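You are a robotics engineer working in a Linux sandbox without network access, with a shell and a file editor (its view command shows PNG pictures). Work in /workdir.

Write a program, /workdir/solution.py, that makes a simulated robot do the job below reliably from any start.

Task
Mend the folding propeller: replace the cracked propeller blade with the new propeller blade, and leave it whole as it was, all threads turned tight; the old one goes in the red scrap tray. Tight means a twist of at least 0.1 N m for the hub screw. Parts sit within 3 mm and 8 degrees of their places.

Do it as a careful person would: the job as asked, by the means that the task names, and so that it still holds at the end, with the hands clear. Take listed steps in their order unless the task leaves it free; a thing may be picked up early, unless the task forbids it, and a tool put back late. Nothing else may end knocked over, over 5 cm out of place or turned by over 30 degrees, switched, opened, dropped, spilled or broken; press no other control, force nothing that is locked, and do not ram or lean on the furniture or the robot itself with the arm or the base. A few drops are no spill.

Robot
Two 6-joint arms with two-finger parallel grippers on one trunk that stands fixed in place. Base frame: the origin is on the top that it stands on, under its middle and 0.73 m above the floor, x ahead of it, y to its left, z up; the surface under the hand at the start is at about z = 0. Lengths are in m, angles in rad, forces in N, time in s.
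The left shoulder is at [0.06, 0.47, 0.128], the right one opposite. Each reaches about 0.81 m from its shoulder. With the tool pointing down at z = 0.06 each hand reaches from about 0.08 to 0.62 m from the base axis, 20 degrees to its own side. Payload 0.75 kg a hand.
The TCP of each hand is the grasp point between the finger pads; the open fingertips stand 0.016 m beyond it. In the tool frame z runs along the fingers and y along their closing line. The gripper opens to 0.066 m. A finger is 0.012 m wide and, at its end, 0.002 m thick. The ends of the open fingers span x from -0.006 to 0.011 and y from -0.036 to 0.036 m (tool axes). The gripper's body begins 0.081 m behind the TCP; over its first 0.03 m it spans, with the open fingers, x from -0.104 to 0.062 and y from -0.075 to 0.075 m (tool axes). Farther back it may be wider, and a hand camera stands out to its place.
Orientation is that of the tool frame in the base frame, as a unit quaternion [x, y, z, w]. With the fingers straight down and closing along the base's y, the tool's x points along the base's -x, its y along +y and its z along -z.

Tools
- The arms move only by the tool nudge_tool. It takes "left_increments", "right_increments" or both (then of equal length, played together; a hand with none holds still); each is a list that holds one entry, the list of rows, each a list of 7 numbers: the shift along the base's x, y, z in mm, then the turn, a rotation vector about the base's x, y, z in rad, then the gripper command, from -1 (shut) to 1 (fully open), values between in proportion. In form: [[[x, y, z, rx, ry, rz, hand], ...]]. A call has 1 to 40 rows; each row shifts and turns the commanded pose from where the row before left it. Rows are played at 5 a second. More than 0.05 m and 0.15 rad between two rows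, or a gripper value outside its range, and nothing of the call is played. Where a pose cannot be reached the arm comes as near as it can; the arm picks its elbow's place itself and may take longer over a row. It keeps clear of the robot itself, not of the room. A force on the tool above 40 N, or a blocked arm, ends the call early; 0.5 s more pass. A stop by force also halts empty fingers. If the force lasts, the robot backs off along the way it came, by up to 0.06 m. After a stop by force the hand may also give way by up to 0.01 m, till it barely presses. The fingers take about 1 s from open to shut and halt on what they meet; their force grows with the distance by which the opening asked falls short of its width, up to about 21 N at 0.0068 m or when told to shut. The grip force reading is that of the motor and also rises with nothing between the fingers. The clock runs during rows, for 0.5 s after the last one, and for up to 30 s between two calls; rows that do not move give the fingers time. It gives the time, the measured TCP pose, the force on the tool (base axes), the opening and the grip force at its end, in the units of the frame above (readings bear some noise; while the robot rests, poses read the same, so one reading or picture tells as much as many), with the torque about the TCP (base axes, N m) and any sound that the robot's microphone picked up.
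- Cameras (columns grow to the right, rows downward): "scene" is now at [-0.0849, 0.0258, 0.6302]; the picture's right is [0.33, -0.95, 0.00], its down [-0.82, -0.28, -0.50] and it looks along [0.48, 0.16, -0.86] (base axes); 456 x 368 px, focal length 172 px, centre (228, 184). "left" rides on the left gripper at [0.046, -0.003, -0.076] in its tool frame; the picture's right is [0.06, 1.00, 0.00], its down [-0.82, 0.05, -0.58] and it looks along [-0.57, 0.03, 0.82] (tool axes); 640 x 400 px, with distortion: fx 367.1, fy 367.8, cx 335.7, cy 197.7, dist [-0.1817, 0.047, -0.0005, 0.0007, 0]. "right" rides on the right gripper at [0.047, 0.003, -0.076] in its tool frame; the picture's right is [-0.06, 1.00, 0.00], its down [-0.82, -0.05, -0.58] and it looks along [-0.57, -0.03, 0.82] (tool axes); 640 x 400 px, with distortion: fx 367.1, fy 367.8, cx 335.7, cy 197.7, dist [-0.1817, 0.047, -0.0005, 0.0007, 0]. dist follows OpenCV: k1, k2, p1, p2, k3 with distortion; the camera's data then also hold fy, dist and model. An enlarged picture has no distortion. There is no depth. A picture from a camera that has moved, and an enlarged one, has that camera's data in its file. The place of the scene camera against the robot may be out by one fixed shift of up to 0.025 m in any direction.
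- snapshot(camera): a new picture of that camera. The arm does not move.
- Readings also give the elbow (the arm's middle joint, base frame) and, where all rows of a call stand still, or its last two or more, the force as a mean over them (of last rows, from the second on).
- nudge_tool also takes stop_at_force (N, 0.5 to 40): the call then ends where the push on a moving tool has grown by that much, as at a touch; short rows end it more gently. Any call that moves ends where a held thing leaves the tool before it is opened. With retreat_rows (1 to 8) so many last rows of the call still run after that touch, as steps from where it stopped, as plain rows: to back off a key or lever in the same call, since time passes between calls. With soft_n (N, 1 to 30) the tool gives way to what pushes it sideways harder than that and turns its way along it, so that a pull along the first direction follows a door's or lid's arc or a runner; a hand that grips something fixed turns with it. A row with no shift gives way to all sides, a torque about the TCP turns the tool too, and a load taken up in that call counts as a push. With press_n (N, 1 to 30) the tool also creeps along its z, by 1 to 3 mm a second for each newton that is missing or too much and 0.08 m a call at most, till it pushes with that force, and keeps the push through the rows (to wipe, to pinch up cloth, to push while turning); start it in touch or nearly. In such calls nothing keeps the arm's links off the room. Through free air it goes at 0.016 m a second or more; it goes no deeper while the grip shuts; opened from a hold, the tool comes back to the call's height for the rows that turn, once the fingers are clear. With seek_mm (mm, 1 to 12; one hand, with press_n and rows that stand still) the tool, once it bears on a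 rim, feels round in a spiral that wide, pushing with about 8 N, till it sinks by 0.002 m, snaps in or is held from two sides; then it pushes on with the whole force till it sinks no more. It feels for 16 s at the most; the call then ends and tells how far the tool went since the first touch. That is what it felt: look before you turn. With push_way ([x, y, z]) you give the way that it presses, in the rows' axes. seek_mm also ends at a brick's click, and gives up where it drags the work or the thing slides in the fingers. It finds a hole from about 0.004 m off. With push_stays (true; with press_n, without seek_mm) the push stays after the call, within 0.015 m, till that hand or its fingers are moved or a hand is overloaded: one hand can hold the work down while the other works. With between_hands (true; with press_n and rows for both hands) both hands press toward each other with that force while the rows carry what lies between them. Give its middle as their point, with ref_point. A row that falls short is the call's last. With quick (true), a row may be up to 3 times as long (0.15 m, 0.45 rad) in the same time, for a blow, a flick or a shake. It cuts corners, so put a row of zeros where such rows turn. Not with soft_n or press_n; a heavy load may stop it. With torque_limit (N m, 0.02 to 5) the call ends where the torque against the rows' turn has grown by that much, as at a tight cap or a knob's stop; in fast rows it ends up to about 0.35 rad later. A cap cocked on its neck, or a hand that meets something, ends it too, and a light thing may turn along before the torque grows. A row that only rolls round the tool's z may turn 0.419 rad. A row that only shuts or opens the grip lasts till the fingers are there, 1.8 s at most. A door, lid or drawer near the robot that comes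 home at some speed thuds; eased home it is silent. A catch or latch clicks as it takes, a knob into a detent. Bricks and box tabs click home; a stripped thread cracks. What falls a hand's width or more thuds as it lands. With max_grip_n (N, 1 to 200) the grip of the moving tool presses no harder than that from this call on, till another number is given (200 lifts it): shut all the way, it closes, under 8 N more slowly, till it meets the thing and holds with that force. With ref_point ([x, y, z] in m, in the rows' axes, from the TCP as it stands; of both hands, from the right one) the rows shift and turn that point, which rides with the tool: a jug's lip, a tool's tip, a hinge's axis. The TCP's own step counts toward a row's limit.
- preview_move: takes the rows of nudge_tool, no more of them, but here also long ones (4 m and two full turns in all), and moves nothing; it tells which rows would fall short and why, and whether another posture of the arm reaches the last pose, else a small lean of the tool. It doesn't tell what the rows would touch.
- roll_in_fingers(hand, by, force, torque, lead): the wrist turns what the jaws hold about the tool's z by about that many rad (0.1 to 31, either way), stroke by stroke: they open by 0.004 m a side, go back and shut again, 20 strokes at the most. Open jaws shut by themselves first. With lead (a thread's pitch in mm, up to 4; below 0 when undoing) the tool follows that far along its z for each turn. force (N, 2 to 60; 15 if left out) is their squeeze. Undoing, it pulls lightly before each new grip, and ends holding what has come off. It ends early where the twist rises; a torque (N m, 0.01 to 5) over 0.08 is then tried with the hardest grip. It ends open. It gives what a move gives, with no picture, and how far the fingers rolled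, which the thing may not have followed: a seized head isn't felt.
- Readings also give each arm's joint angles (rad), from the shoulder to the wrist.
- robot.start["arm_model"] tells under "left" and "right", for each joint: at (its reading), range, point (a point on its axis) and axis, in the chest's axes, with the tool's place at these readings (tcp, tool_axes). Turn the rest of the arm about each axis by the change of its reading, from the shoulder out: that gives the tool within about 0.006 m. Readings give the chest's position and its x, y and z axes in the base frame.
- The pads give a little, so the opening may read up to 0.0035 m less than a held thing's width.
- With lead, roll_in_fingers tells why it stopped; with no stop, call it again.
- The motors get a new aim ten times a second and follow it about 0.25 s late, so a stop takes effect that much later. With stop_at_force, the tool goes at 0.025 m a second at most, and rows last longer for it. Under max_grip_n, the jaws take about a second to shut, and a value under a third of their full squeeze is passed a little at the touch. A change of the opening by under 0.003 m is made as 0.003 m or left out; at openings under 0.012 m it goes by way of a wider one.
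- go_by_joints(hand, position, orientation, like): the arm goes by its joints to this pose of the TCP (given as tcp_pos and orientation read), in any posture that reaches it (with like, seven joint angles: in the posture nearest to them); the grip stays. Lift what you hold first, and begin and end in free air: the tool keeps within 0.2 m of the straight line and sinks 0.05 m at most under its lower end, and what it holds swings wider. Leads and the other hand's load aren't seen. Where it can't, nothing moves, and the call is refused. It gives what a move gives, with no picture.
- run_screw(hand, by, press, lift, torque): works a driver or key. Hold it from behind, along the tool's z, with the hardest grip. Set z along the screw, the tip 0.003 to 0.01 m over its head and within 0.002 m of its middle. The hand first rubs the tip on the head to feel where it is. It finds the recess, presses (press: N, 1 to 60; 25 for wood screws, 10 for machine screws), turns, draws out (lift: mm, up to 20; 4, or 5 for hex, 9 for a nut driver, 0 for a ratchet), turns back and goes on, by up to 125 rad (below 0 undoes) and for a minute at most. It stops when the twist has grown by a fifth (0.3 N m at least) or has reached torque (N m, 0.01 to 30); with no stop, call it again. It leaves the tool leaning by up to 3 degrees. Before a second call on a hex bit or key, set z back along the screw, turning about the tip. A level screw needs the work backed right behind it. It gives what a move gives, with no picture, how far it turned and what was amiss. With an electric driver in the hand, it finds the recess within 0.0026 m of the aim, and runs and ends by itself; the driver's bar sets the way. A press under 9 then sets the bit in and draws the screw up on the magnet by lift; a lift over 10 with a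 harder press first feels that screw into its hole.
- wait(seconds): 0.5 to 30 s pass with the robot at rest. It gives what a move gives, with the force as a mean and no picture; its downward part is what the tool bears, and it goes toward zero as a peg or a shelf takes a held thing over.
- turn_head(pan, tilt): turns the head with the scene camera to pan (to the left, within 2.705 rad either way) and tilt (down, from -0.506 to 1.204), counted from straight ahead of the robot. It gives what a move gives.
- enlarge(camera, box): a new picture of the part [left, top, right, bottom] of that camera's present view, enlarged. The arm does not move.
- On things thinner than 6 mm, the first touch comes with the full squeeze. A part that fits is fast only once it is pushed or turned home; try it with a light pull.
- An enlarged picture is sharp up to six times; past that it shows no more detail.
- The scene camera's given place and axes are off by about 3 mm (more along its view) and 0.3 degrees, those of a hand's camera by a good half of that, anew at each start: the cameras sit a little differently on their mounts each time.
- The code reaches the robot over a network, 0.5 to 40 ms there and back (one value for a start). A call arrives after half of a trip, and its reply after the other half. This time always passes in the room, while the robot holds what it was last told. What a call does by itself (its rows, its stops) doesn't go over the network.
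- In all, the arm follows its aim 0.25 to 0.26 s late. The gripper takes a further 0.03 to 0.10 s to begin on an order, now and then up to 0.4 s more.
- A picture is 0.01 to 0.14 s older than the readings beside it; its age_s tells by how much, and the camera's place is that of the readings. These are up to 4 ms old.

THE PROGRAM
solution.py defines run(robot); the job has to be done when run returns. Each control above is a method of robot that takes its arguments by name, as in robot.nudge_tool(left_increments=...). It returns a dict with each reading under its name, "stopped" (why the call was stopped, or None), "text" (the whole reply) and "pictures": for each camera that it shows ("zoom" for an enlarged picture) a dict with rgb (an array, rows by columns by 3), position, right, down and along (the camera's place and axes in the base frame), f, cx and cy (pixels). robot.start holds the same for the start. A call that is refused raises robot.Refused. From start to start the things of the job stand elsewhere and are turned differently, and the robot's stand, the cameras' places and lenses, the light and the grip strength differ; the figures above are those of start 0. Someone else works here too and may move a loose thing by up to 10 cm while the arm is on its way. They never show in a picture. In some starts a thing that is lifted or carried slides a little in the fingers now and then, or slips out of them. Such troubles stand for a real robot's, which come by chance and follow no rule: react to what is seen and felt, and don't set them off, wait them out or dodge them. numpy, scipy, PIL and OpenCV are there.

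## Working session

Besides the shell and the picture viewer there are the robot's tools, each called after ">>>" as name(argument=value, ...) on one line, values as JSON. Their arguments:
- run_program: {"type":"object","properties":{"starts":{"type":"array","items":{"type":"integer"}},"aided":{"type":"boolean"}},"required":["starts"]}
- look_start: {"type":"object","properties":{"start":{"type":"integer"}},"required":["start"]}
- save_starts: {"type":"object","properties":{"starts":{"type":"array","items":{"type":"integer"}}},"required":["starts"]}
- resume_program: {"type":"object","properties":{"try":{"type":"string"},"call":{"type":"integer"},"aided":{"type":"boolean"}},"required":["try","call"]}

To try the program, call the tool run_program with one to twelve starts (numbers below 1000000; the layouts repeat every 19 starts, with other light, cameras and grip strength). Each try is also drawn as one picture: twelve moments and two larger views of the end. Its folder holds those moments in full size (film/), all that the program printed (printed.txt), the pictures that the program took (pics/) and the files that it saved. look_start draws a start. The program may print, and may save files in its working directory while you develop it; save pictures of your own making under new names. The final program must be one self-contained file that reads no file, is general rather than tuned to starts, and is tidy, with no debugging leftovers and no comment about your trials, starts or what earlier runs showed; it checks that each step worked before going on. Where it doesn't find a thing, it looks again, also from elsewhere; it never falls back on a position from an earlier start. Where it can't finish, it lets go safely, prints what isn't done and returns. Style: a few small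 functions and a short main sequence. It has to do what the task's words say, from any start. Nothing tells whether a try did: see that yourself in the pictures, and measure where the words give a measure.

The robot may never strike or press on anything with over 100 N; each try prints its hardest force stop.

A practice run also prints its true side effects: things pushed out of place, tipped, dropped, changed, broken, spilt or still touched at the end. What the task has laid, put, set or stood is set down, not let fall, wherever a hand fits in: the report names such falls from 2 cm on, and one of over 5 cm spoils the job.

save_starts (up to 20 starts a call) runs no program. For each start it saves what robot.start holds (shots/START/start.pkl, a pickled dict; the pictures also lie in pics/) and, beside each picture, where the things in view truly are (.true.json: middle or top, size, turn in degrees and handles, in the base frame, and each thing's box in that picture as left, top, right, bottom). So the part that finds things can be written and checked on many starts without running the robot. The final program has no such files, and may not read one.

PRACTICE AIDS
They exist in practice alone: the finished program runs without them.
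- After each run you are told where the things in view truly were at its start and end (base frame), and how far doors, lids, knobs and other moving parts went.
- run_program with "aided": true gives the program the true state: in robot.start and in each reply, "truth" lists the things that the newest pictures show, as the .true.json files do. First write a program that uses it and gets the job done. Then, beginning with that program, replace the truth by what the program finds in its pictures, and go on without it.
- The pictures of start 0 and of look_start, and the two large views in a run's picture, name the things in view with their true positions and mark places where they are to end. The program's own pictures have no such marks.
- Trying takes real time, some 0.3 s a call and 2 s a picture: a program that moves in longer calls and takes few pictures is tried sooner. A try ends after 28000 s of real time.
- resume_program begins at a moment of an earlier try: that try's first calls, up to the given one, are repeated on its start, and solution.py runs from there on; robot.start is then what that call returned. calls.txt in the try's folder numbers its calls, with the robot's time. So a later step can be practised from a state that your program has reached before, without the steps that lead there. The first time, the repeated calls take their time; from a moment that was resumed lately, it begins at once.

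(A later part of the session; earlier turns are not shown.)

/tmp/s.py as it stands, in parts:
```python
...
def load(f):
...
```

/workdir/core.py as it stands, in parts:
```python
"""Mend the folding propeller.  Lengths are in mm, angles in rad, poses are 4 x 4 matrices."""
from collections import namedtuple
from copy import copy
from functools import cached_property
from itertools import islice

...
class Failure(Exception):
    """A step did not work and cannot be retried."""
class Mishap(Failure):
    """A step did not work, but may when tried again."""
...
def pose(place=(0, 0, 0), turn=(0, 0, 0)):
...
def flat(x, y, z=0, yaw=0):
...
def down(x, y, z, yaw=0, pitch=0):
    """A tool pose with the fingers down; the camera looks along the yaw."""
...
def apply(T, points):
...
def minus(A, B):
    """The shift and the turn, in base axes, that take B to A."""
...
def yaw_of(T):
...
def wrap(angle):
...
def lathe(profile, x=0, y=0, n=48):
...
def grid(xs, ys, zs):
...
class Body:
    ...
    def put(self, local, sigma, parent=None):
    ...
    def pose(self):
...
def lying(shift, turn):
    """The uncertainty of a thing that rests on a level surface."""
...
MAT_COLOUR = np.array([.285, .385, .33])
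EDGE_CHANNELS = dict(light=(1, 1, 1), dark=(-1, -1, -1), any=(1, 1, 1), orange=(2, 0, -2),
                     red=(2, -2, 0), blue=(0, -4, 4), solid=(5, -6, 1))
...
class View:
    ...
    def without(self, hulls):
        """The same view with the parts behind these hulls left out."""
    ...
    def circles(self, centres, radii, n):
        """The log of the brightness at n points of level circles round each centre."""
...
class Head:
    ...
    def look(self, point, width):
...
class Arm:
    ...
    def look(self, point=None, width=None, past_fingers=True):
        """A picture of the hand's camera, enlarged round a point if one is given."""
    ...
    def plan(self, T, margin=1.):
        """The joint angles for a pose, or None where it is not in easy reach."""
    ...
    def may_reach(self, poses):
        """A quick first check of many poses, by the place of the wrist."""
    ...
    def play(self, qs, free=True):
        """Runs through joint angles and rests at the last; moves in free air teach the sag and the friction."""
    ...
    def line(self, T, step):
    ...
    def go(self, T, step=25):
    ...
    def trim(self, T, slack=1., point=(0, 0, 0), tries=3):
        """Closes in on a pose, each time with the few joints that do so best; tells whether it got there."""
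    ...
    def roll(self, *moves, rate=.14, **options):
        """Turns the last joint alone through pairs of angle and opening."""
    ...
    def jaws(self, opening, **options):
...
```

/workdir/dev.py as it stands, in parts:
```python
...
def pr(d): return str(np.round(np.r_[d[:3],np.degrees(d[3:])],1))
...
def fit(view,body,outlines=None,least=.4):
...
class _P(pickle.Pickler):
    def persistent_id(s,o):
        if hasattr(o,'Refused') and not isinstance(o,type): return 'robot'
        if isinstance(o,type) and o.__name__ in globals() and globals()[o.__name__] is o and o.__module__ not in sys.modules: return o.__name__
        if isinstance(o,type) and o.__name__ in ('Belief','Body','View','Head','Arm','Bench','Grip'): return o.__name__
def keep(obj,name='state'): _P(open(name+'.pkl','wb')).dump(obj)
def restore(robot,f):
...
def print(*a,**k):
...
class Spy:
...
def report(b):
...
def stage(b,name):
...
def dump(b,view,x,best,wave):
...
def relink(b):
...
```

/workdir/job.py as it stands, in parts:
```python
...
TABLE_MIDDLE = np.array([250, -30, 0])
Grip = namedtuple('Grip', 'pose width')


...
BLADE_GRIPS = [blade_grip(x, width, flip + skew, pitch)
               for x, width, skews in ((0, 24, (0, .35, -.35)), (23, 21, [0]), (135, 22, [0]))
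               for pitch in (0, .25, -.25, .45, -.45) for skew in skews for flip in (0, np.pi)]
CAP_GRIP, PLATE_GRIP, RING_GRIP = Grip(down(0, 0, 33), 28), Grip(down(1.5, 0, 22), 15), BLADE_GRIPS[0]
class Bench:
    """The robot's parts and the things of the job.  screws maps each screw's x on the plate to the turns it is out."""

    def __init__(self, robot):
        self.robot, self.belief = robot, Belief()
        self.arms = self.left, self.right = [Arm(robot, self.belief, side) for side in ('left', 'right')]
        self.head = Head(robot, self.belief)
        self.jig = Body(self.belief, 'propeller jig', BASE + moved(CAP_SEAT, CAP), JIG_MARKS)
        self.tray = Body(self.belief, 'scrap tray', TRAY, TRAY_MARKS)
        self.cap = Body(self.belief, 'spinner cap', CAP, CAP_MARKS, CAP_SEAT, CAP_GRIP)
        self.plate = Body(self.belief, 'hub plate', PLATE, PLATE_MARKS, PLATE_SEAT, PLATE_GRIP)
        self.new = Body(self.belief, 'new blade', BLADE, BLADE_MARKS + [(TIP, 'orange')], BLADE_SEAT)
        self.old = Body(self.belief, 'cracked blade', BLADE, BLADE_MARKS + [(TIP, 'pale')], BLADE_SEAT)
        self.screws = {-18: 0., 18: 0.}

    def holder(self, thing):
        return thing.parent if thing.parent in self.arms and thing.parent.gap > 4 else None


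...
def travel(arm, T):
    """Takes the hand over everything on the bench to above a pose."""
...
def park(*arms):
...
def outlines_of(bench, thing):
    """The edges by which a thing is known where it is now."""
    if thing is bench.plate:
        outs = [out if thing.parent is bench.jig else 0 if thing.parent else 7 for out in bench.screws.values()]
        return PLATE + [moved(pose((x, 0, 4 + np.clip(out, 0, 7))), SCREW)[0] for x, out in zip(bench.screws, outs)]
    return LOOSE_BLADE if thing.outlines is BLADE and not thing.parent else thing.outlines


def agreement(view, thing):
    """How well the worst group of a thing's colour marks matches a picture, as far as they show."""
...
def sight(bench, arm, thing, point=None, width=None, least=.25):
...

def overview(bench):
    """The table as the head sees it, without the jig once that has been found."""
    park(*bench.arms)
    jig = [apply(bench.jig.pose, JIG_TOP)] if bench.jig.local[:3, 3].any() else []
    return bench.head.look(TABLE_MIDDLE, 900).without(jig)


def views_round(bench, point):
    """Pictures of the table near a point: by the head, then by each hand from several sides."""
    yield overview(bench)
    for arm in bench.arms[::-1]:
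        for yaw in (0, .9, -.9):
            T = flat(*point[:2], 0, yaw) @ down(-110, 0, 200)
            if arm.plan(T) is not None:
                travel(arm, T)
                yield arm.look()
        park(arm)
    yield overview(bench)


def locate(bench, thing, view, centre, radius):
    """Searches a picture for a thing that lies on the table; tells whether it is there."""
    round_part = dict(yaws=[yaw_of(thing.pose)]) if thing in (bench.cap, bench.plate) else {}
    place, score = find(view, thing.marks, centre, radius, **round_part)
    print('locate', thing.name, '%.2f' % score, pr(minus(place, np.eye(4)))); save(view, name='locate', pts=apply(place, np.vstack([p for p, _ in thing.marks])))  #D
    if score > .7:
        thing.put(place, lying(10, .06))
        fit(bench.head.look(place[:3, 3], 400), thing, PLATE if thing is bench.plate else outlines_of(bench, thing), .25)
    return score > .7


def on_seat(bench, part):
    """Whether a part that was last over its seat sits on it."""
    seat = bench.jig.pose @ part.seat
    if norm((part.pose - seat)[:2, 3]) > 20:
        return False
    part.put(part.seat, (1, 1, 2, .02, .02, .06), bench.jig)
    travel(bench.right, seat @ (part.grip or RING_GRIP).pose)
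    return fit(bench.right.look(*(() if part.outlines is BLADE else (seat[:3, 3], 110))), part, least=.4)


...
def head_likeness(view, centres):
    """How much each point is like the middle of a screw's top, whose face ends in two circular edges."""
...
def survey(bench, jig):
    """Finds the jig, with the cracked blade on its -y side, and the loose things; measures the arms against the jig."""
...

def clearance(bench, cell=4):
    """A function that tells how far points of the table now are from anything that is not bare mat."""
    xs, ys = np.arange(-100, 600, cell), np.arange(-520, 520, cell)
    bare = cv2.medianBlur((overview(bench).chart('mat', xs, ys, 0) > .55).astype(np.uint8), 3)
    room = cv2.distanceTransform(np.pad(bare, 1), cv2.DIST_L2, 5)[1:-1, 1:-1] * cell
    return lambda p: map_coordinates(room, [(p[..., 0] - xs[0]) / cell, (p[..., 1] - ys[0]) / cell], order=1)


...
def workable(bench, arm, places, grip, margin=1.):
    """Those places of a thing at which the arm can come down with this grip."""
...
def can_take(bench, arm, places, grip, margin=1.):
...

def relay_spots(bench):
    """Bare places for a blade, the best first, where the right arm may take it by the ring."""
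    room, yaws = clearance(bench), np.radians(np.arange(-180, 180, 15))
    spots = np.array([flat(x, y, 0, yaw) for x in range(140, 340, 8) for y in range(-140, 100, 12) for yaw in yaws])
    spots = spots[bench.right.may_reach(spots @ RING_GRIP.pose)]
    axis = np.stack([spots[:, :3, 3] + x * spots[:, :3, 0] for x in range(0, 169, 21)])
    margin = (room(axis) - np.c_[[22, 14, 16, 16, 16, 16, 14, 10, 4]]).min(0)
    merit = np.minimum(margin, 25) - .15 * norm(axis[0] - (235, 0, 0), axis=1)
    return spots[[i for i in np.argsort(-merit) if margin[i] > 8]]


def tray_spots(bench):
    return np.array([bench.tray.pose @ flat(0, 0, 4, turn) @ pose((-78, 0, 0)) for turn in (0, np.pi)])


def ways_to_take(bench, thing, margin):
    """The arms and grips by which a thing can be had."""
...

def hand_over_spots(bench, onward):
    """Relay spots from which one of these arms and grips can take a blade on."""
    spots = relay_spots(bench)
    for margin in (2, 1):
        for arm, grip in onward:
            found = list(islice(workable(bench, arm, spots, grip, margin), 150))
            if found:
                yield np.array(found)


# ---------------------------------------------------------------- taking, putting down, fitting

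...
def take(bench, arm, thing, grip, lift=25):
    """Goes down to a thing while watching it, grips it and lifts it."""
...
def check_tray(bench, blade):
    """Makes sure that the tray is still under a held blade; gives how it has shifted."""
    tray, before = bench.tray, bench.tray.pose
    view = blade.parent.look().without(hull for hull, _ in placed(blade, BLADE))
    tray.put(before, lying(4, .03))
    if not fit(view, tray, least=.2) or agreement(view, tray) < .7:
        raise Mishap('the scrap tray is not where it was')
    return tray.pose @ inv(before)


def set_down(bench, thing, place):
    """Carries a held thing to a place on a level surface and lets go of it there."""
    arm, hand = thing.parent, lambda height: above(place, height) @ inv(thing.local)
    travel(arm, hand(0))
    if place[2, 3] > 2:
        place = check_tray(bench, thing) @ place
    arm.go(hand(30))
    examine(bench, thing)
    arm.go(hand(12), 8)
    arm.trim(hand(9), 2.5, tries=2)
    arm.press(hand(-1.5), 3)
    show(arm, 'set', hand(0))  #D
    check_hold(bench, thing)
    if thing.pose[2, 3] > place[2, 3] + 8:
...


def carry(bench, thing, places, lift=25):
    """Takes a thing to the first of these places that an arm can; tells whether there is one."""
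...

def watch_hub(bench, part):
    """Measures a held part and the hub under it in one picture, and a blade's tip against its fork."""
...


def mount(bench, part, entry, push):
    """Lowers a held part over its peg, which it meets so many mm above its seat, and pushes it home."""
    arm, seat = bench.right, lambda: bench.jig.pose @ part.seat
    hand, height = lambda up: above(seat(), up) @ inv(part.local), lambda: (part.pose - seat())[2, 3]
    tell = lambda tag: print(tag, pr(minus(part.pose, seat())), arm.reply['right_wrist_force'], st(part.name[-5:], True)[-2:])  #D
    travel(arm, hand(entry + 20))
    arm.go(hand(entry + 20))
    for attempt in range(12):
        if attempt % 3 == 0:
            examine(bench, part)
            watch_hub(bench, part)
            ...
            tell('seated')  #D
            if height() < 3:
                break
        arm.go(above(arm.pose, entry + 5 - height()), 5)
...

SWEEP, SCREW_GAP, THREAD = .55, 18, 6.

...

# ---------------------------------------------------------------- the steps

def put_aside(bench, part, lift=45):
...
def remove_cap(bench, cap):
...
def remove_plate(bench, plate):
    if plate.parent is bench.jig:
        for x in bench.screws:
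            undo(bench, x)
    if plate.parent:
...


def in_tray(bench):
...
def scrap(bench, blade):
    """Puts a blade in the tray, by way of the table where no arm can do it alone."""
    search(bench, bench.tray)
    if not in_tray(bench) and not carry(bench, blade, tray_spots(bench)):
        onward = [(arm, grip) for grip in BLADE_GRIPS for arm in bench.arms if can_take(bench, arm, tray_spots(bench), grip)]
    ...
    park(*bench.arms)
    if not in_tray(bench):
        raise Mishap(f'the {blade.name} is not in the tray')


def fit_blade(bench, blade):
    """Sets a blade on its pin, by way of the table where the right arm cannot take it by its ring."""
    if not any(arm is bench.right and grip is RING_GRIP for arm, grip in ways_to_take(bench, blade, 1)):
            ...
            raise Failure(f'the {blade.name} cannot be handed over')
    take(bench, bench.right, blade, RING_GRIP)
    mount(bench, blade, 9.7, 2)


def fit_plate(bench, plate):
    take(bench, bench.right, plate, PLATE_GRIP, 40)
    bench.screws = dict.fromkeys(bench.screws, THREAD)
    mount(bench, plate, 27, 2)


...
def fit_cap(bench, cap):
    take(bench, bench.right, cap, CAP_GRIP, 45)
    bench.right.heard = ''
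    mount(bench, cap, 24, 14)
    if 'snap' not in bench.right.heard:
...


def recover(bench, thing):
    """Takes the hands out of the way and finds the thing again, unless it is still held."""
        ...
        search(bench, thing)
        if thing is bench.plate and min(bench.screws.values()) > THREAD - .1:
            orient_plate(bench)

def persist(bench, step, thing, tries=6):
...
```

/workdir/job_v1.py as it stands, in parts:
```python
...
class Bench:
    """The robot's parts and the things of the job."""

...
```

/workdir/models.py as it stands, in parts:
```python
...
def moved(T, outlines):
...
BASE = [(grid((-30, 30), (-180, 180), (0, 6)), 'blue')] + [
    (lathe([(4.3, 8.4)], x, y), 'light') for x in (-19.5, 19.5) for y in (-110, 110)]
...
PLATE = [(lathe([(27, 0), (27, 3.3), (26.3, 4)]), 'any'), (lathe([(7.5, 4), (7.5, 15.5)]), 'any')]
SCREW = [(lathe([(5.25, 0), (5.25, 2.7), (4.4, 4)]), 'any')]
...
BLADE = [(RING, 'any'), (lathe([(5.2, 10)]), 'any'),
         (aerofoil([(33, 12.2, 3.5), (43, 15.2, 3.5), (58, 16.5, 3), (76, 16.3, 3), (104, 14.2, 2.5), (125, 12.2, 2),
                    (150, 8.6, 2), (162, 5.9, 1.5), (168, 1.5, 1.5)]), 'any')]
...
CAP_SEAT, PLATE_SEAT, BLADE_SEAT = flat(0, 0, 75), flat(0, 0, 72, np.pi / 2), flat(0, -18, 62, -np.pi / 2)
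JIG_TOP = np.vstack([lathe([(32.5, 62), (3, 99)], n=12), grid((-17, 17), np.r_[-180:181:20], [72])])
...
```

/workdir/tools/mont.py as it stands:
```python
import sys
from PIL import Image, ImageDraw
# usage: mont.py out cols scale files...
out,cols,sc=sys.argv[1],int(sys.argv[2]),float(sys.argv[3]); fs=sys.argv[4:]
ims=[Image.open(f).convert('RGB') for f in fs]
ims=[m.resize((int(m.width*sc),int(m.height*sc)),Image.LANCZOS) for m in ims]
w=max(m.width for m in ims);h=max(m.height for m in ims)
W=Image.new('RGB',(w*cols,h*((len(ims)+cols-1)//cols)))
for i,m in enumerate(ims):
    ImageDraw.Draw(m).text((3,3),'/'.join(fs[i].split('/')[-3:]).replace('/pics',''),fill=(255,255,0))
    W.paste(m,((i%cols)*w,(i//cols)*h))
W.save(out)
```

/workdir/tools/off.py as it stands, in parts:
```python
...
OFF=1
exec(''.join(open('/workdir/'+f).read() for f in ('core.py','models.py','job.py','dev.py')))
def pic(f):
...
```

```bash
cd /workdir && for s in 15 1 0 4; do echo S$s; awk '/===== scrap/{p=1} /===== tighten/{p=0} p' runs/084_start$s/log.txt | grep -vE '^  fit.*True|TRUTH|agree.*1\. *\]|^at |^up |^shut|^set|^locate scrap|^in tray' | tr -s ' ' | sed -E 's/\[\([^)]*\), \([^)]*\), (\([^)]*\))\]/\1/' | cut -c1-150; done
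```

```text
S15
===== scrap 536.0
carry cracked blade right [-0. 0. 19. 0. 0. 0.] to [ 228. 4. 0. -0. -0. -135.]
in hand cracked blade [ 1.8 0. -0.9 -0.2 -0.4 0.2] gap 23.4 (170, -52, 35, -136, 1)
carry cracked blade left [-0. 0. 19. 0. 0. 0.] to [423.7 199.8 4. -0. 0. -90. ]
 agree scrap tray [0.74]
in hand cracked blade [-0.1 -0.1 -0. -0. -0.1 -1.7] gap 23.2 (422, 119, 43, -88, 0)
===== fit_blade 637.8
carry new blade left [ -6.5 2.4 20. -35.8 6.3 156.3] to [204. 28. 0. 0. 0. -75.]
in hand new blade [-1.4 0.8 2.3 0.2 0.8 0.5] gap 22.9 (420, 119, 9, -90, 0)
 !! right t701.3 stopped in row 7 (right hand): the held thing left the tool; the commanded pose is now the measured one thud
Trying again: the new blade has left the fingers
 fit49 new blade False 9 61 rel [-0. -0. -0. 0. 0. 0.] at [ 307.2 -117.6 62. 0.1 -0. -89.9]
locate new blade 0.98 [197.9 48.6 0. 0. 0. -75.7]
in hand new blade [ 0.7 0.1 -1.4 0. -0.1 -0.6] gap 23.4 (420, 119, 9, -90, 0)
 fit58 propeller jig False 0 0 rel [0. 0. 0. 0. 0. 0.] at [307. -99.6 0. 0. -0.1 0. ]
in [ 0.6 -0.8 6.2 0.2 -0.1 -0.1] [1.9, 1.8, 0.7] [(304, -196, 76, -91, 2), (420, 119, 9, -90, 0)]
in [-0.1 -0.7 2.1 -1. 0.4 0. ] [-0.8, -0.9, -2.4] [(304, -196, 71, -90, 1), (420, 119, 9, -90, 0)]
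seated [ 0.3 -0.4 -0.6 -1.1 0.4 0. ] [-3.1, -2.8, -2.4] [(304, -196, 68, -90, 1), (420, 119, 9, -90, 0)]
left [ 0.1 -0.1 -0. -0. 0. -0.8] [1.3, 2.4, -3.7] [(305, -196, 67, -90, 0), (420, 119, 9, -90, 0)]
===== fit_plate 785.1
in hand hub plate [ 0.6 0.1 0.5 -0.1 1.5 -0.8] gap 13.8 [(305, -101, 126, -92, 0)]
in [-0.2 0.4 17.8 -0.3 0.1 -0.1] [0.9, 1.3, -4.1] [(304, -100, 100, -93, 1)]
seated [-0. 0.4 -0.6 -0. -0.1 -0. ] [-4.6, -5.3, -3.1] [(305, -100, 81, -93, 1)]
left [-0.1 0.2 -0.1 -0. -0. 0.1] [0.3, -0.1, -2.8] [(305, -100, 80, -92, 0)]
S1
===== scrap 548.2
carry cracked blade right [-0. 0. 19. 0. 0. 0.] to [236. 4. 0. 0. 0. -90.]
in hand cracked blade [-0.4 0. 0.4 -0.1 0.1 -0.1] gap 23.1 (241, -73, 35, -90, 0)
carry cracked blade left [-0. 0. 19. 0. 0. 0.] to [466.4 245.9 4. -0. 0. -89.6]
 agree scrap tray [0.69]
Trying again: the scrap tray is not where it was
carry cracked blade left [-0. 0. 19. 0. 0. 0.] to [469.6 244.1 4. -0. 0. -89.8]
 agree scrap tray [0.76]
in hand cracked blade [ 0.6 -0.1 -1.4 -0.2 0.9 -1.4] gap 23.1 (471, 175, 36, -89, 1)
===== fit_blade 641.5
carry new blade left [-0. 0. 19. 0. 0. 0.] to [ 236. 4. 0. -0. -0. -120.]
in hand new blade [-0.3 -0.1 -0.3 -0.1 -0.4 -1.2] gap 23.1 (472, 174, 9, -90, 0)
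in hand new blade [-1. 0.2 -1. 0. -4.2 -3.4] gap 23.1 (472, 174, 9, -90, 0)
in [-0.6 -0.8 1.8 0.2 -0. 0.1] [-4.7, -7.4, -4.2] [(354, -146, 70, -90, 1), (472, 174, 9, -90, 0)]
seated [-0.5 -0.6 -0.9 0.4 -0.2 0.1] [-5.0, -5.7, -3.7] [(354, -146, 67, -90, 1), (472, 174, 9, -90, 0)]
left [-0.2 -0.1 -0. 0. -0. -1. ] [3.9, 5.9, 0.3] [(355, -146, 67, -90, 0), (472, 174, 9, -90, 0)]
===== fit_plate 743.0
in hand hub plate [-0.7 0.1 0.7 0.2 1.1 -0.1] gap 13.5 [(355, -50, 126, -93, 0)]
in [ 0.6 0.5 16.2 -0.1 0.2 0. ] [-1.4, -2.5, -4.8] [(355, -50, 97, -93, 1)]
seated [ 1.2 0.6 -0.9 -0. 0. 0. ] [-6.1, -9.1, -1.9] [(355, -50, 80, -93, 1)]
left [ 0.3 0.4 -0. -0. 0. 0.1] [7.9, 12.7, 3.2] [(355, -50, 80, -93, 0)]
S0
===== scrap 578.4
carry cracked blade left [-0. 0. 19. 0. 0. 0.] to [421.3 139.8 4. -0. 0. 90.3]
 agree scrap tray [0.84]
in hand cracked blade [-0.2 0.1 1.6 -0.2 0.5 -0.9] gap 23.5 (421, 221, 36, 90, 1)
===== fit_blade 628.7
carry new blade left [ 6.5 2.4 20. -4.5 25.5 19.7] to [212. 4. 0. 0. 0. 105.]
in hand new blade [ 1.5 0. 0.9 -0.1 1.7 -1.7] gap 23.0 (422, 221, 9, 89, 0)
in hand new blade [-0.8 0.1 -1.7 0. 0.2 -0.6] gap 23.5 (422, 221, 9, 89, 0)
 fit47 propeller jig False 2 2 rel [0. 0. 0. 0. 0. 0.] at [302.6 -3.4 0.2 -0. -0.1 -0.6]
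in [ 0.3 -0.9 1.5 -0.2 -0.2 0.1] [-2.9, -5.4, -5.2] [(304, -96, 69, -90, 1), (422, 221, 9, 89, 0)]
seated [ 0. -1.5 -0.2 -0.3 -0.2 0.1] [-1.7, -2.0, 0.0] [(304, -96, 68, -90, 0), (422, 221, 9, 89, 0)]
left [ 0.1 -0.1 -0. 0. 0. -0.7] [-0.5, -0.3, -2.9] [(304, -96, 67, -90, 0), (422, 221, 9, 89, 0)]
===== fit_plate 728.1
in hand hub plate [0.2 0. 1. 0.2 1.2 0.2] gap 13.8 [(305, 0, 120, -91, 0)]
in [ 0.4 0.5 15.8 -0.3 0.4 -0.3] [3.0, 5.4, -0.8] [(305, 0, 97, -91, 2)]
seated [ 0.8 1.2 -1.1 -0.3 0.4 -0.3] [6.2, 13.0, 6.4] [(305, 1, 80, -90, 0)]
left [ 0.1 0.4 -0.1 -0. -0. 0.1] [-2.3, -5.8, -3.2] [(305, 1, 80, -90, 0)]
S4
===== scrap 494.2
carry cracked blade right [-0. 0. 19. 0. 0. 0.] to [236. 4. 0. 0. 0. 135.]
in hand cracked blade [-1.4 0.1 0.7 -0.1 -0.6 0.9] gap 23.4 (184, 58, 35, 135, 1)
carry cracked blade left [-0. 0. 19. 0. 0. 0.] to [470.9 146.4 4. -0. 0. -90.7]
 agree scrap tray [0.79]
in hand cracked blade [ 0.8 -0.1 -1.7 0. 1. -0.9] gap 23.4 (465, 79, 38, -90, 1)
===== fit_blade 589.6
carry new blade left [ 6.5 2.4 20. -4.5 25.5 19.7] to [236. 4. 0. 0. 0. 120.]
in hand new blade [-0.7 -0.4 -3. -0.1 1.5 -0.8] gap 22.9 (468, 77, 9, -91, 0)
 agree new blade [1. 1. 1. 0.92]
in hand new blade [-0.9 0.1 -0.8 -0.1 0.1 -1.4] gap 23.4 (468, 77, 9, -91, 0)
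in [ 0.1 -0.4 3.4 -0.2 0.3 0.1] [0.3, -1.9, -3.7] [(354, -246, 71, -90, 1), (468, 77, 9, -91, 0)]
seated [-0.2 -0.7 -0.8 -0.1 0.2 -0.1] [-3.3, -4.3, -3.7] [(354, -246, 68, -90, 1), (468, 77, 9, -91, 0)]
left [ 0.1 -0.1 -0.1 0. -0. -0.9] [5.6, 6.1, 1.4] [(354, -246, 67, -90, 0), (468, 77, 9, -91, 0)]
===== fit_plate 688.6
in hand hub plate [ 0. 0. -0.1 -0.1 1.2 -0.7] gap 13.8 [(354, -150, 129, -91, 1)]
in [ 0.1 0.1 19.7 0.1 -0. -0.1] [1.1, 2.5, -3.4] [(355, -150, 102, -92, 1)]
seated [ 0.6 0.1 -0.6 0.2 -0.2 -0.2] [3.9, 4.9, -0.1] [(355, -150, 81, -92, 2)]
left [ 0. 0. -0.1 -0. 0. 0.7] [0.2, -0.2, 0.2] [(355, -150, 80, -92, 0)]
```

```bash
cd /workdir && awk '/t701.3/{print NR}' runs/084_start15/log.txt; grep -n -B9 -A4 't701.3' runs/084_start15/log.txt | tr -s ' ' | cut -c1-220; awk '$2>690 && $2<704' runs/084_start15/calls.txt | tr '\n' ';'; ls runs/084_start1/*tray* runs/084_start15/*tray*; cat runs/084_start15/printed.txt | tail -20 | cut -c1-600
```

```text
188
179- fit46 new blade True 94 115 rel [-0.1 -1.5 -1. 0. -0.9 1.3] at [204.5 27.5 -0. -0. -0. -76.8]
180- agree new blade [1. 1. 1. 1.]
181- fit47 new blade True 99 140 rel [ 0.4 0.1 0.8 -0. 0. -0. ] at [204.9 27.1 -0. 0. -0. -76.7]
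182- agree new blade [1. 1. 1. 1.]
183- fit48 new blade True 100 179 rel [-0.3 0.1 -0. 0. -0.4 0.6] at [204.6 27. -0. 0. -0. -77.5]
184- agree new blade [1. 1.]
185-at r t696 [ 0.6 -2. 0.5 -0.2 0.1 0. ] F [-2.6 -7.5 -1.9] gap 36.0 
186-shut r t697 [ 0.6 -1.8 1. -0.2 0.1 0. ] F [ -3.5 -11.1 -0.1] gap 23.4 
187-up r t699 [-0. -0.6 -0.5 -0.2 0.2 -0. ] F [-0.1 1.4 -1.3] gap 23.4 
188: !! right t701.3 stopped in row 7 (right hand): the held thing left the tool; the commanded pose is now the measured one thud
189-Trying again: the new blade has left the fingers
190- TRUTH ('cracked', [(420, 119, 9, -90, 0)]) ('blade', [(305, -4, 67, 90, 0), (217, -27, 5, -77, 0), (420, 119, 9, -90, 0)]) ('hub plate', [(436, -462, 8, -92, 0)]) ('hub screw', []) ('spinner', [(416, -353, 18, -90, 
191- fit49 new blade False 9 61 rel [-0. -0. -0. 0. 0. 0.] at [ 307.2 -117.6 62. 0.1 -0. -89.9]
192-locate new blade 0.98 [197.9 48.6 0. 0. 0. -75.7]
522 690.1 s wait;523 690.2 s enlarge;524 691.8 s nudge_tool;525 693.0 s nudge_tool;526 694.1 s nudge_tool;527 695.7 s nudge_tool;528 696.8 s nudge_tool;529 699.2 s nudge_tool;530 701.3 s nudge_tool;531 702.0 s go_by_joints;runs/084_start1/v006_scrap_tray.png
runs/084_start1/v032_scrap_tray.png
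runs/084_start1/v041_scrap_tray.png
runs/084_start1/v043_scrap_tray.png
runs/084_start1/v044_scrap_tray.png
runs/084_start15/v006_scrap_tray.png
runs/084_start15/v029_scrap_tray.png
runs/084_start15/v038_scrap_tray.png
Trying again: the new blade has left the fingers
Trying again: the spinner cap did not snap on
Trying again: the spinner cap is not where it was
Trying again: the spinner cap is not where it was
Trying again: the spinner cap is not where it was
Trying again: the spinner cap is not where it was
Trying again: the spinner cap is not where it was
Stopped, as it went wrong too often. Not done: push the spinner cap on
```

```bash
cd /workdir && python3 tools/mont.py /tmp/m.png 2 .7 runs/084_start1/v041_* runs/084_start15/v038_*
```

```text
(no output)
```

View /tmp/m.png

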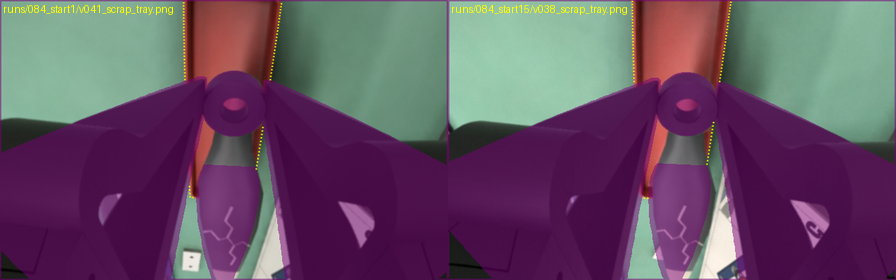

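```bash
cd /workdir && python3 - <<'E'
import re
def sub(f,a,b,n=1):
    s=open(f).read();assert s.count(a)>=1,(f,a);open(f,'w').write(s.replace(a,b) if n==0 else s.replace(a,b,n))
def cut(f,a,b,new):
    s=open(f).read();i=s.index(a);j=s.index(b,i);open(f,'w').write(s[:i]+new+s[j:])
open('tools/ed.py','w').write('''def sub(f,a,b,n=1):
    f='/workdir/'+f;s=open(f).read();assert s.count(a)>=1,(f,a);open(f,'w').write(s.replace(a,b) if n==0 else s.replace(a,b,n))
def cut(f,a,b,new):
    f='/workdir/'+f;s=open(f).read();i=s.index(a);j=s.index(b,i) if b else len(s);open(f,'w').write(s[:i]+new+s[j:])
''')
sub('core.py','from collections import namedtuple\nfrom copy import copy\n','from copy import copy\nfrom dataclasses import dataclass\n')
sub('core.py','from itertools import islice','from itertools import product')
sub('core.py','orange=(2, 0, -2)','orange=(.7, 0, -4)')
cut('models.py','CAP = [','PLATE = ',"CAP = [(lathe([(26.7, 0), (26.7, 7.3), (14, 25), (11.4, 31.2), (6.5, 34.3), (2, 36)]), 'orange')]\n")
sub('job.py',"Grip = namedtuple('Grip', 'pose width')\n",'''

class Grip:
    """The tool's pose on a thing, and the thing's width there."""

    def __init__(self, place, width):
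        self.pose, self.width = place, width


class Screw:
    """A hub screw: its x on the plate, the turns that it is out from its seat and the angle of its cross."""

    def __init__(self, x):
        self.x, self.out, self.angle = x, 0., None
''')
sub('core.py','from dataclasses import dataclass\n','')
sub('job.py','"""The robot\'s parts and the things of the job.  screws maps each screw\'s x on the plate to the turns it is out."""','"""The robot\'s parts and the things of the job."""')
sub('job.py','self.screws = {-18: 0., 18: 0.}','self.screws = [Screw(-18), Screw(18)]')
cut('job.py','        outs = [out if','    return LOOSE','''        lift = lambda screw: np.clip(screw.out, 0, 7) if thing.parent is bench.jig else 0 if thing.parent else 7
        return PLATE + [moved(pose((screw.x, 0, 4 + lift(screw))), SCREW)[0] for screw in bench.screws]
''')
cut('job.py','def overview(','def views_round','''def table_view(bench):
    """The table as the head sees it, without the jig once that has been found."""
    jig = [apply(bench.jig.pose, JIG_TOP)] if bench.jig.local[:3, 3].any() else []
    return bench.head.look(TABLE_MIDDLE, 900).without(jig)


def overview(bench):
    park(*bench.arms)
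    return table_view(bench)


''')
sub('job.py','score > .7','score > .85',0)
sub('job.py','part.put(part.seat, (1, 1, 2, .02, .02, .06), bench.jig)','part.put(part.seat, (1.5, 1.5, 4, .08, .08, .1), bench.jig)')
cut('job.py','def relay_spots','def tray_spots','''def relay_spots(bench):
    """Bare places for a blade, the best first."""
    room, turns = clearance(bench), np.array([flat(0, 0, 0, yaw) for yaw in np.radians(np.arange(-180, 180, 15))])
    spots = np.concatenate([pose(place) @ turns for place in grid(np.r_[140:420:8], np.r_[-240:140:16], [0])])
    axis = np.stack([spots[:, :3, 3] + x * spots[:, :3, 0] for x in range(0, 169, 21)])
    margin = (room(axis) - np.c_[[22, 14, 16, 16, 16, 16, 14, 10, 4]]).min(0)
    merit = np.minimum(margin, 25) - .15 * norm(axis[0] - (235, 0, 0), axis=1)
    return spots[[i for i in np.argsort(-merit) if margin[i] > 8]]


''')
cut('job.py','def hand_over_spots','# ---------------------------------------------------------------- taking','')
cut('job.py','    tray, before = bench.tray','def set_down','''    tray, before = bench.tray, bench.tray.pose
    if agreement(table_view(bench), tray) < .7:
        raise Mishap('the scrap tray is not where it was')
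    tray.put(before, lying(4, .03))
    fit(blade.parent.look().without([apply(blade.pose, np.vstack([hull for hull, _ in BLADE]))]), tray, least=.2)
    return tray.pose @ inv(before)


''')
sub('job.py','def watch_hub(','''def hand_over(bench, blade, takers):
    """Lays a blade where one of these arms can have it with its grip; tells whether there is such a place."""
    spots = relay_spots(bench)
    for margin in (2, 1):
        for (taker, next_grip), (arm, grip) in product(takers, ways_to_take(bench, blade, margin)):
            for spot in workable(bench, arm, spots[taker.may_reach(spots @ next_grip.pose)], grip, margin):
                if can_take(bench, taker, spot[None], next_grip, margin):
                    print('hand over', blade.name, arm.side, BLADE_GRIPS.index(grip), 'to', pr(minus(spot, np.eye(4))), taker.side, BLADE_GRIPS.index(next_grip))  #D
                    take(bench, arm, blade, grip)
                    set_down(bench, blade, spot)
                    return True
    return False


def bring_to(bench, blade, takers):
    """Passes a blade over the table until one of these arms can have it with its grip."""
    any_grip = [(arm, grip) for grip in BLADE_GRIPS for arm in dict(takers)]
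    for _ in range(4):
        if any(way in takers for way in ways_to_take(bench, blade, 1)):
            return
        if not (hand_over(bench, blade, takers) or hand_over(bench, blade, any_grip)):
            break
    raise Failure(f'the {blade.name} cannot be brought into reach')


def watch_hub(''')
cut('job.py','    if not in_tray(bench) and not carry','    park(*bench.arms)\n    if not in_tray','''    if not in_tray(bench):
        bring_to(bench, blade, [(arm, grip) for grip, arm in product(BLADE_GRIPS, bench.arms)
                                if can_take(bench, arm, tray_spots(bench), grip)])
        carry(bench, blade, tray_spots(bench))
''')
cut('job.py','    """Sets a blade on its pin','    take(bench, bench.right, blade','    bring_to(bench, blade, [(bench.right, RING_GRIP)])\n')
sub('job.py','    """Puts a blade in the tray, by way of the table where no arm can do it alone."""\n','')
# mount
sub('job.py','def mount(bench, part, entry, push):\n    """Lowers a held part over its peg, which it meets so many mm above its seat, and pushes it home."""','def mount(bench, part, entry, push):\n    """Lowers a held part over its peg, which it meets so many mm above its seat, and pushes it home.\n\n    The cap slides in the fingers under the push, so its snap tells that it is home.\n    """')
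sub('job.py',"""    travel(arm, hand(entry + 20))
    arm.go(hand(entry + 20))
""","""    travel(arm, hand(entry + 20))
    arm.go(hand(entry + 20))
    arm.heard = ''
""")
sub('job.py',"            if height() < 3:\n","            if 'snap' in arm.heard if part is bench.cap else height() < 3:\n")
sub('job.py','        if attempt % 3 == 0:\n','        if attempt % 3 == 0 or part is bench.cap:\n')
cut('job.py',"    bench.right.heard = ''\n",'def recover','    mount(bench, cap, 10, 14)\n\n\n')
cut('job.py','SWEEP, SCREW_GAP','# ---------------------------------------------------------------- the steps','''SWEEP, SCREW_GAP = .55, 18
THREAD, PAST_SEAT = 6., .06  # in turns, of 1 mm each


def screw_grip(bench, screw, height, roll=0):
    """The tool's pose round a screw's head, with the fingertips so high above the plate."""
    return bench.plate.pose @ down(screw.x, 0, 19.2 + height, np.pi * (screw.x > 0)) @ pose((1.5, 0, 0), (0, 0, roll))


def stroke_ends(bench, screw, way):
    """The tool's roll at the start and the end of a stroke: the boss and the wrist's range limit it."""
    arm = bench.right
    room = arm.limits[5] + [.06, -.06] - arm.plan(screw_grip(bench, screw, 0), -1)[5]
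    return np.clip([-SWEEP, SWEEP], *room)[::way]


def watch_screw(bench, screw):
    """Measures the angle of a screw's cross; gives roughly how far its head stands above the plate."""
    plate = bench.plate
    view = bench.right.look(apply(plate.pose, (.7 * screw.x, 0, 8)), 60)
    LOUD[0] = 0  #D
    fit(view, plate, least=.2)
    LOUD[0] = 1  #D
    centres = grid([screw.x], np.arange(-1.5, 1.6, .1), np.arange(6, 16.5, .15))
    likeness = head_likeness(view, apply(plate.pose, centres))
    best = centres[likeness.argmax()]
    notches, face = view.circles(apply(plate.pose, best), (3.1, 3.7), 120)[0]
    wave = np.tanh(np.abs(notches - face) / .25) @ np.exp(4j * np.arange(120) * np.pi / 60)
    screw.angle = np.angle(wave) / 4
    dump(bench, view, screw.x, best, wave); TRUE[0] += ' L%.2f' % likeness.max()  #D
    return best[2] - 8


def reach_screw(bench, screw, way):
    """Brings the open fingers down round a screw's head."""
    arm = bench.right
    hand = lambda extra, roll=0: screw_grip(bench, screw, max(screw.out - 2, .5) + extra, roll)
    arm.jaws(SCREW_GAP)
    travel(arm, hand(0))
    fit(arm.look(), bench.jig, BASE + moved(PLATE_SEAT, PLATE), .25)
    for extra in (24, 11):
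        arm.go(hand(extra))
        sight(bench, arm, bench.plate, apply(bench.plate.pose, (0, 0, 10)), 75)
    arm.go(hand(1), 4)
    arm.trim(hand(1))
    arm.go(hand(1, stroke_ends(bench, screw, way)[0]))
    watch_screw(bench, screw)


def stroke(bench, screw, way, press=0):
    """Rolls a screw's head once between the fingers, clockwise if the way is 1; tells whether it followed.

    With a press, in mm, the fingertips bear on the plate, which takes the load off the head while it turns.
    """
    arm, before, (first, last) = bench.right, screw.angle, stroke_ends(bench, screw, way)
    start = screw_grip(bench, screw, -press or max(screw.out - 2, .7), first)
    if norm(minus(start, arm.pose) * [1, 1, .7, 20, 20, 20]) > 1:
        arm.play(arm.line(start, 25), free=not press)
    was = minus(arm.pose, start)  #D
    sweep = last - first
    if arm.roll((0, 0), (sweep, 0), (0, 0), (0, SCREW_GAP), (-sweep, SCREW_GAP), (0, SCREW_GAP), rate=.4):
        reach_screw(bench, screw, way)
    height, likely = watch_screw(bench, screw), .55 * abs(sweep)
    turned = likely + wrap(4 * (way * (before - screw.angle) - likely)) / 4
    screw.out -= way * turned / (2 * np.pi)
    screw.out += np.clip(np.clip(screw.out, height - 2.2, height + 2.2) - screw.out, -.2, .2)
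    print('  s', screw.x, way, 'out %.2f h %.1f sh %.2f' % (screw.out, height, turned / abs(sweep)), 'P%g' % press, was[:3].round(1), minus(arm.pose, start)[:3].round(1), TRUE[0], 'F%.0f' % arm.reply['right_wrist_force'][2])  #D
    return turned > .3 * abs(sweep)


def undo(bench, screw):
    """Runs a screw out of its thread; it stays standing in the plate."""
    screw.out, stalls = min(screw.out, THREAD - .7), 0
    reach_screw(bench, screw, -1)
    for _ in range(100):
        stiff = screw.out < .15 or stalls and screw.out < 2
        stalls = 0 if stroke(bench, screw, -1, stiff * min(2 + stalls, 8)) else stalls + 1
        if screw.out > THREAD + .35:
            return
    raise Failure('a hub screw does not come out')


def tighten(bench, screw):
    """Runs a screw down, turns it on past where it first stalls, and tries that the fingers slip round it."""
    goal, stalls = -.25, 0
    reach_screw(bench, screw, 1)
    for _ in range(100):
        done = stalls and screw.out < goal or stalls > 7
        press = .5 if done or screw.out < goal else 2 + stalls if screw.out < .45 or stalls else 0
        if stroke(bench, screw, 1, press) or screw.out > 2.5:
            continue
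        if done:
            return
        if not stalls:
            goal = min(screw.out, 0) - PAST_SEAT
        stalls += 1
    raise Failure('a hub screw does not go in')


''')
sub('job.py','''        for x in bench.screws:
            undo(bench, x)''','''        for screw in bench.screws:
            undo(bench, screw)''')
sub('job.py','''    for x in bench.screws:
        tighten(bench, x)''','''    for screw in bench.screws:
        tighten(bench, screw)''')
sub('job.py','    bench.screws = dict.fromkeys(bench.screws, THREAD)\n','    for screw in bench.screws:\n        screw.out = THREAD\n')
sub('job.py','min(bench.screws.values()) > THREAD - .1','all(screw.out > THREAD - .1 for screw in bench.screws)')
sub('dev.py',"'Bench','Grip')","'Bench','Grip','Screw')")
sub('tools/turns.py','(D?) *','(P\\S*) *')
open('e.py','w').write('''
def main(robot):
    robot=Spy(robot);b=Bench(robot);survey(b,b.jig);remove_cap(b,b.cap)
    for k in range(2):
        stage(b,'cap%d'%k);persist(b,fit_cap,b.cap);report(b);persist(b,remove_cap,b.cap)
    stage(b,'screws')
    for s in b.screws:
        reach_screw(b,s,1)
        for p in (0,.5,.5,2,2,4,4,6,6,8,8,10,10,12,12): stroke(b,s,1,p)
        reach_screw(b,s,-1)
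        for p in (2,4,6,8,10,12,12,12,12,12,12):
            stroke(b,s,-1,p)
            if s.out>0: break
    park(b.right);stage(b,'end')
''')
E
cat > tools/plan.py <<'E'
from off import *
import time,off,multiprocessing as mp
L=pickle.load(open('/workdir/layouts.pkl','rb'));G=off.__dict__;P=builtins.print;out=[];G['print']=lambda *a:None
G['Grip']=type('Grip',(),{'__new__':lambda c,*a:object.__new__(c)}) ;b=restore(None,'084_start9/end.pkl')
b.new.grip=b.old.grip=None;relink(b);b.screws=[Screw(-18),Screw(18)]
def seg(p,c,yaw,l,w):
    d=p[...,:2]-np.array(c);c_,s_=np.cos(yaw),np.sin(yaw);u=d[...,0]*c_+d[...,1]*s_;v=-d[...,0]*s_+d[...,1]*c_
    return np.hypot(np.maximum(abs(u)-l/2,0),np.maximum(abs(v)-w/2,0))
def tk(b,arm,t,g,lift=0): out.append('%s%s'%(arm.side[0],BLADE_GRIPS.index(g) if g in BLADE_GRIPS else ''))
def sd(b,t,p): t.parent,t.local=None,p;out.append('(%d %d %d)'%(*p[:2,3],np.degrees(yaw_of(p))))
G.update(take=tk,set_down=sd,search=lambda *a:0,park=lambda *a:0,mount=lambda *a:0,in_tray=lambda b:b.old.pose[2,3]==4)
def one(k):
    s=k%19;l=L[s];rng=np.random.default_rng(k)
    for a in (b.left,b.right): a.error[:]=0;a.error[:6]=rng.normal(size=6)*[.02,.012,.012,.03,.04,.03]
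    t0=time.time();hub=np.array(l.get('hub',(.255,-.05)))*1e3;f=lambda n:(np.array(l[n][:2])*1e3,np.radians(l[n][2]))
    b.jig.local=flat(*hub);b.tray.parent=None;b.tray.local=flat(*f('tray')[0],0,f('tray')[1]);out.clear()
    b.new.parent=None;b.new.local=flat(*f('new')[0],0,f('new')[1])@pose((-78,0,0))
    for t in (b.old,b.cap,b.plate): t.parent,t.local=b.jig,t.seat
    far=(hub[0]+102)*630/558-85;lx=f('tray')[0][0]+55
    def clr(b):
        o=[((( hub[0]-31+far)/2,hub[1]),0,far-hub[0]+31,400),(*f('drv'),208,40),(*f('tray'),240,90),((0,0),0,110,110),(*f('blk'),76,36),((lx+100,60),0,200,420)]
        o+=[(apply(t.pose,(78,0,0))[:2],yaw_of(t.pose),184,37) for t in (b.new,b.old) if not t.parent]+[(t.pose[:2,3],0,58,58) for t in (b.cap,b.plate) if not t.parent]
        return lambda p:np.min([seg(p,*a) for a in o],0)
    G['clearance']=clr
    try: put_aside(b,b.cap);put_aside(b,b.plate);scrap(b,b.old);out.append('|');fit_blade(b,b.new)
    except Failure as e: out.append('FAIL '+str(e))
    return '%d/%d %s %.0fs'%(s,k,' '.join(out),time.time()-t0)
if __name__=='__main__':
  with mp.Pool(int(os.cpu_count())) as p:
    for r in p.imap(one,range(int(sys.argv[1]),int(sys.argv[2]))): P(r,flush=True)
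E
nproc; ./mk; cd tools; OMP_NUM_THREADS=1 OPENBLAS_NUM_THREADS=1 timeout 500 python3 plan.py 0 19
```

```text
2
0/0 r (440 -470 0) r (400 -300 89) l0 (420 298 -89) | r46 (220 -16 -89) r0 1s
1/1 r (440 -470 0) r (420 -350 89) r0 (236 0 -135) l0 (470 248 -89) | l0 (236 0 -135) r0 1s
2/2 r (440 -470 0) r (430 -370 89) r0 (236 0 -89) l0 (470 248 -89) | l0 (236 0 -89) r0 1s
3/3 r (440 -470 0) r (400 -300 89) r0 (348 -49 90) | l0 (180 48 165) r9 (172 -224 -89) r0 8s
4/4 r (440 -470 0) r (500 -390 89) r0 (236 0 75) l0 (470 148 -89) | r18 (260 -16 119) r0 1s
5/5 r (440 -470 0) r (420 -350 89) r0 (228 0 150) l0 (420 248 -89) | l42 (220 0 89) r0 1s
6/6 r (440 -470 0) r (420 -350 89) r0 (220 0 -150) l0 (420 248 -89) | l0 (220 0 -150) r0 1s
7/7 r (440 -470 0) r (420 -350 89) r0 (244 0 -135) l0 (470 248 -89) | l0 (244 0 -135) r0 1s
8/8 r (440 -470 0) r (420 -350 89) r0 (236 -48 -165) l0 (470 248 -89) | l18 (276 -144 119) r0 1s
9/9 r (440 -470 0) r (400 -300 89) r0 (380 -128 105) l40 (370 248 -89) | l23 (356 16 -75) r6 (172 -128 -89) r0 6s
10/10 r (440 -470 0) r (420 -350 89) r0 (228 0 150) l0 (420 198 -89) | l0 (228 0 150) r0 2s
11/11 r (440 -470 0) r (420 -350 89) r0 (228 16 -150) l0 (470 248 -89) | l6 (252 16 -165) r0 1s
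12/12 r (440 -470 0) r (420 -350 89) r0 (220 0 -89) l0 (420 248 -89) | l0 (220 0 -89) r0 1s
13/13 r (440 -470 0) r (430 -370 89) r0 (236 0 -150) l0 (470 198 -89) | l0 (236 0 -150) r0 2s
14/14 r (440 -470 0) r (430 -370 89) r0 (236 0 -89) l0 (470 198 -89) | l18 (268 16 -135) r0 2s
15/15 r (440 -470 0) r (420 -350 89) r0 (228 0 89) l0 (420 198 -89) | l23 (212 48 -89) r0 1s
16/16 r (440 -470 0) r (420 -350 89) r0 (244 -48 -150) l0 (424 128 -89) | r0 1s
17/17 r (440 -470 0) r (420 -350 89) r0 (228 0 89) l0 (420 198 -89) | l7 (204 0 89) r0 1s
18/18 r (440 -470 0) r (420 -350 89) r0 (228 0 -150) l0 (420 198 -89) | l0 (228 0 -150) r0 1s
```

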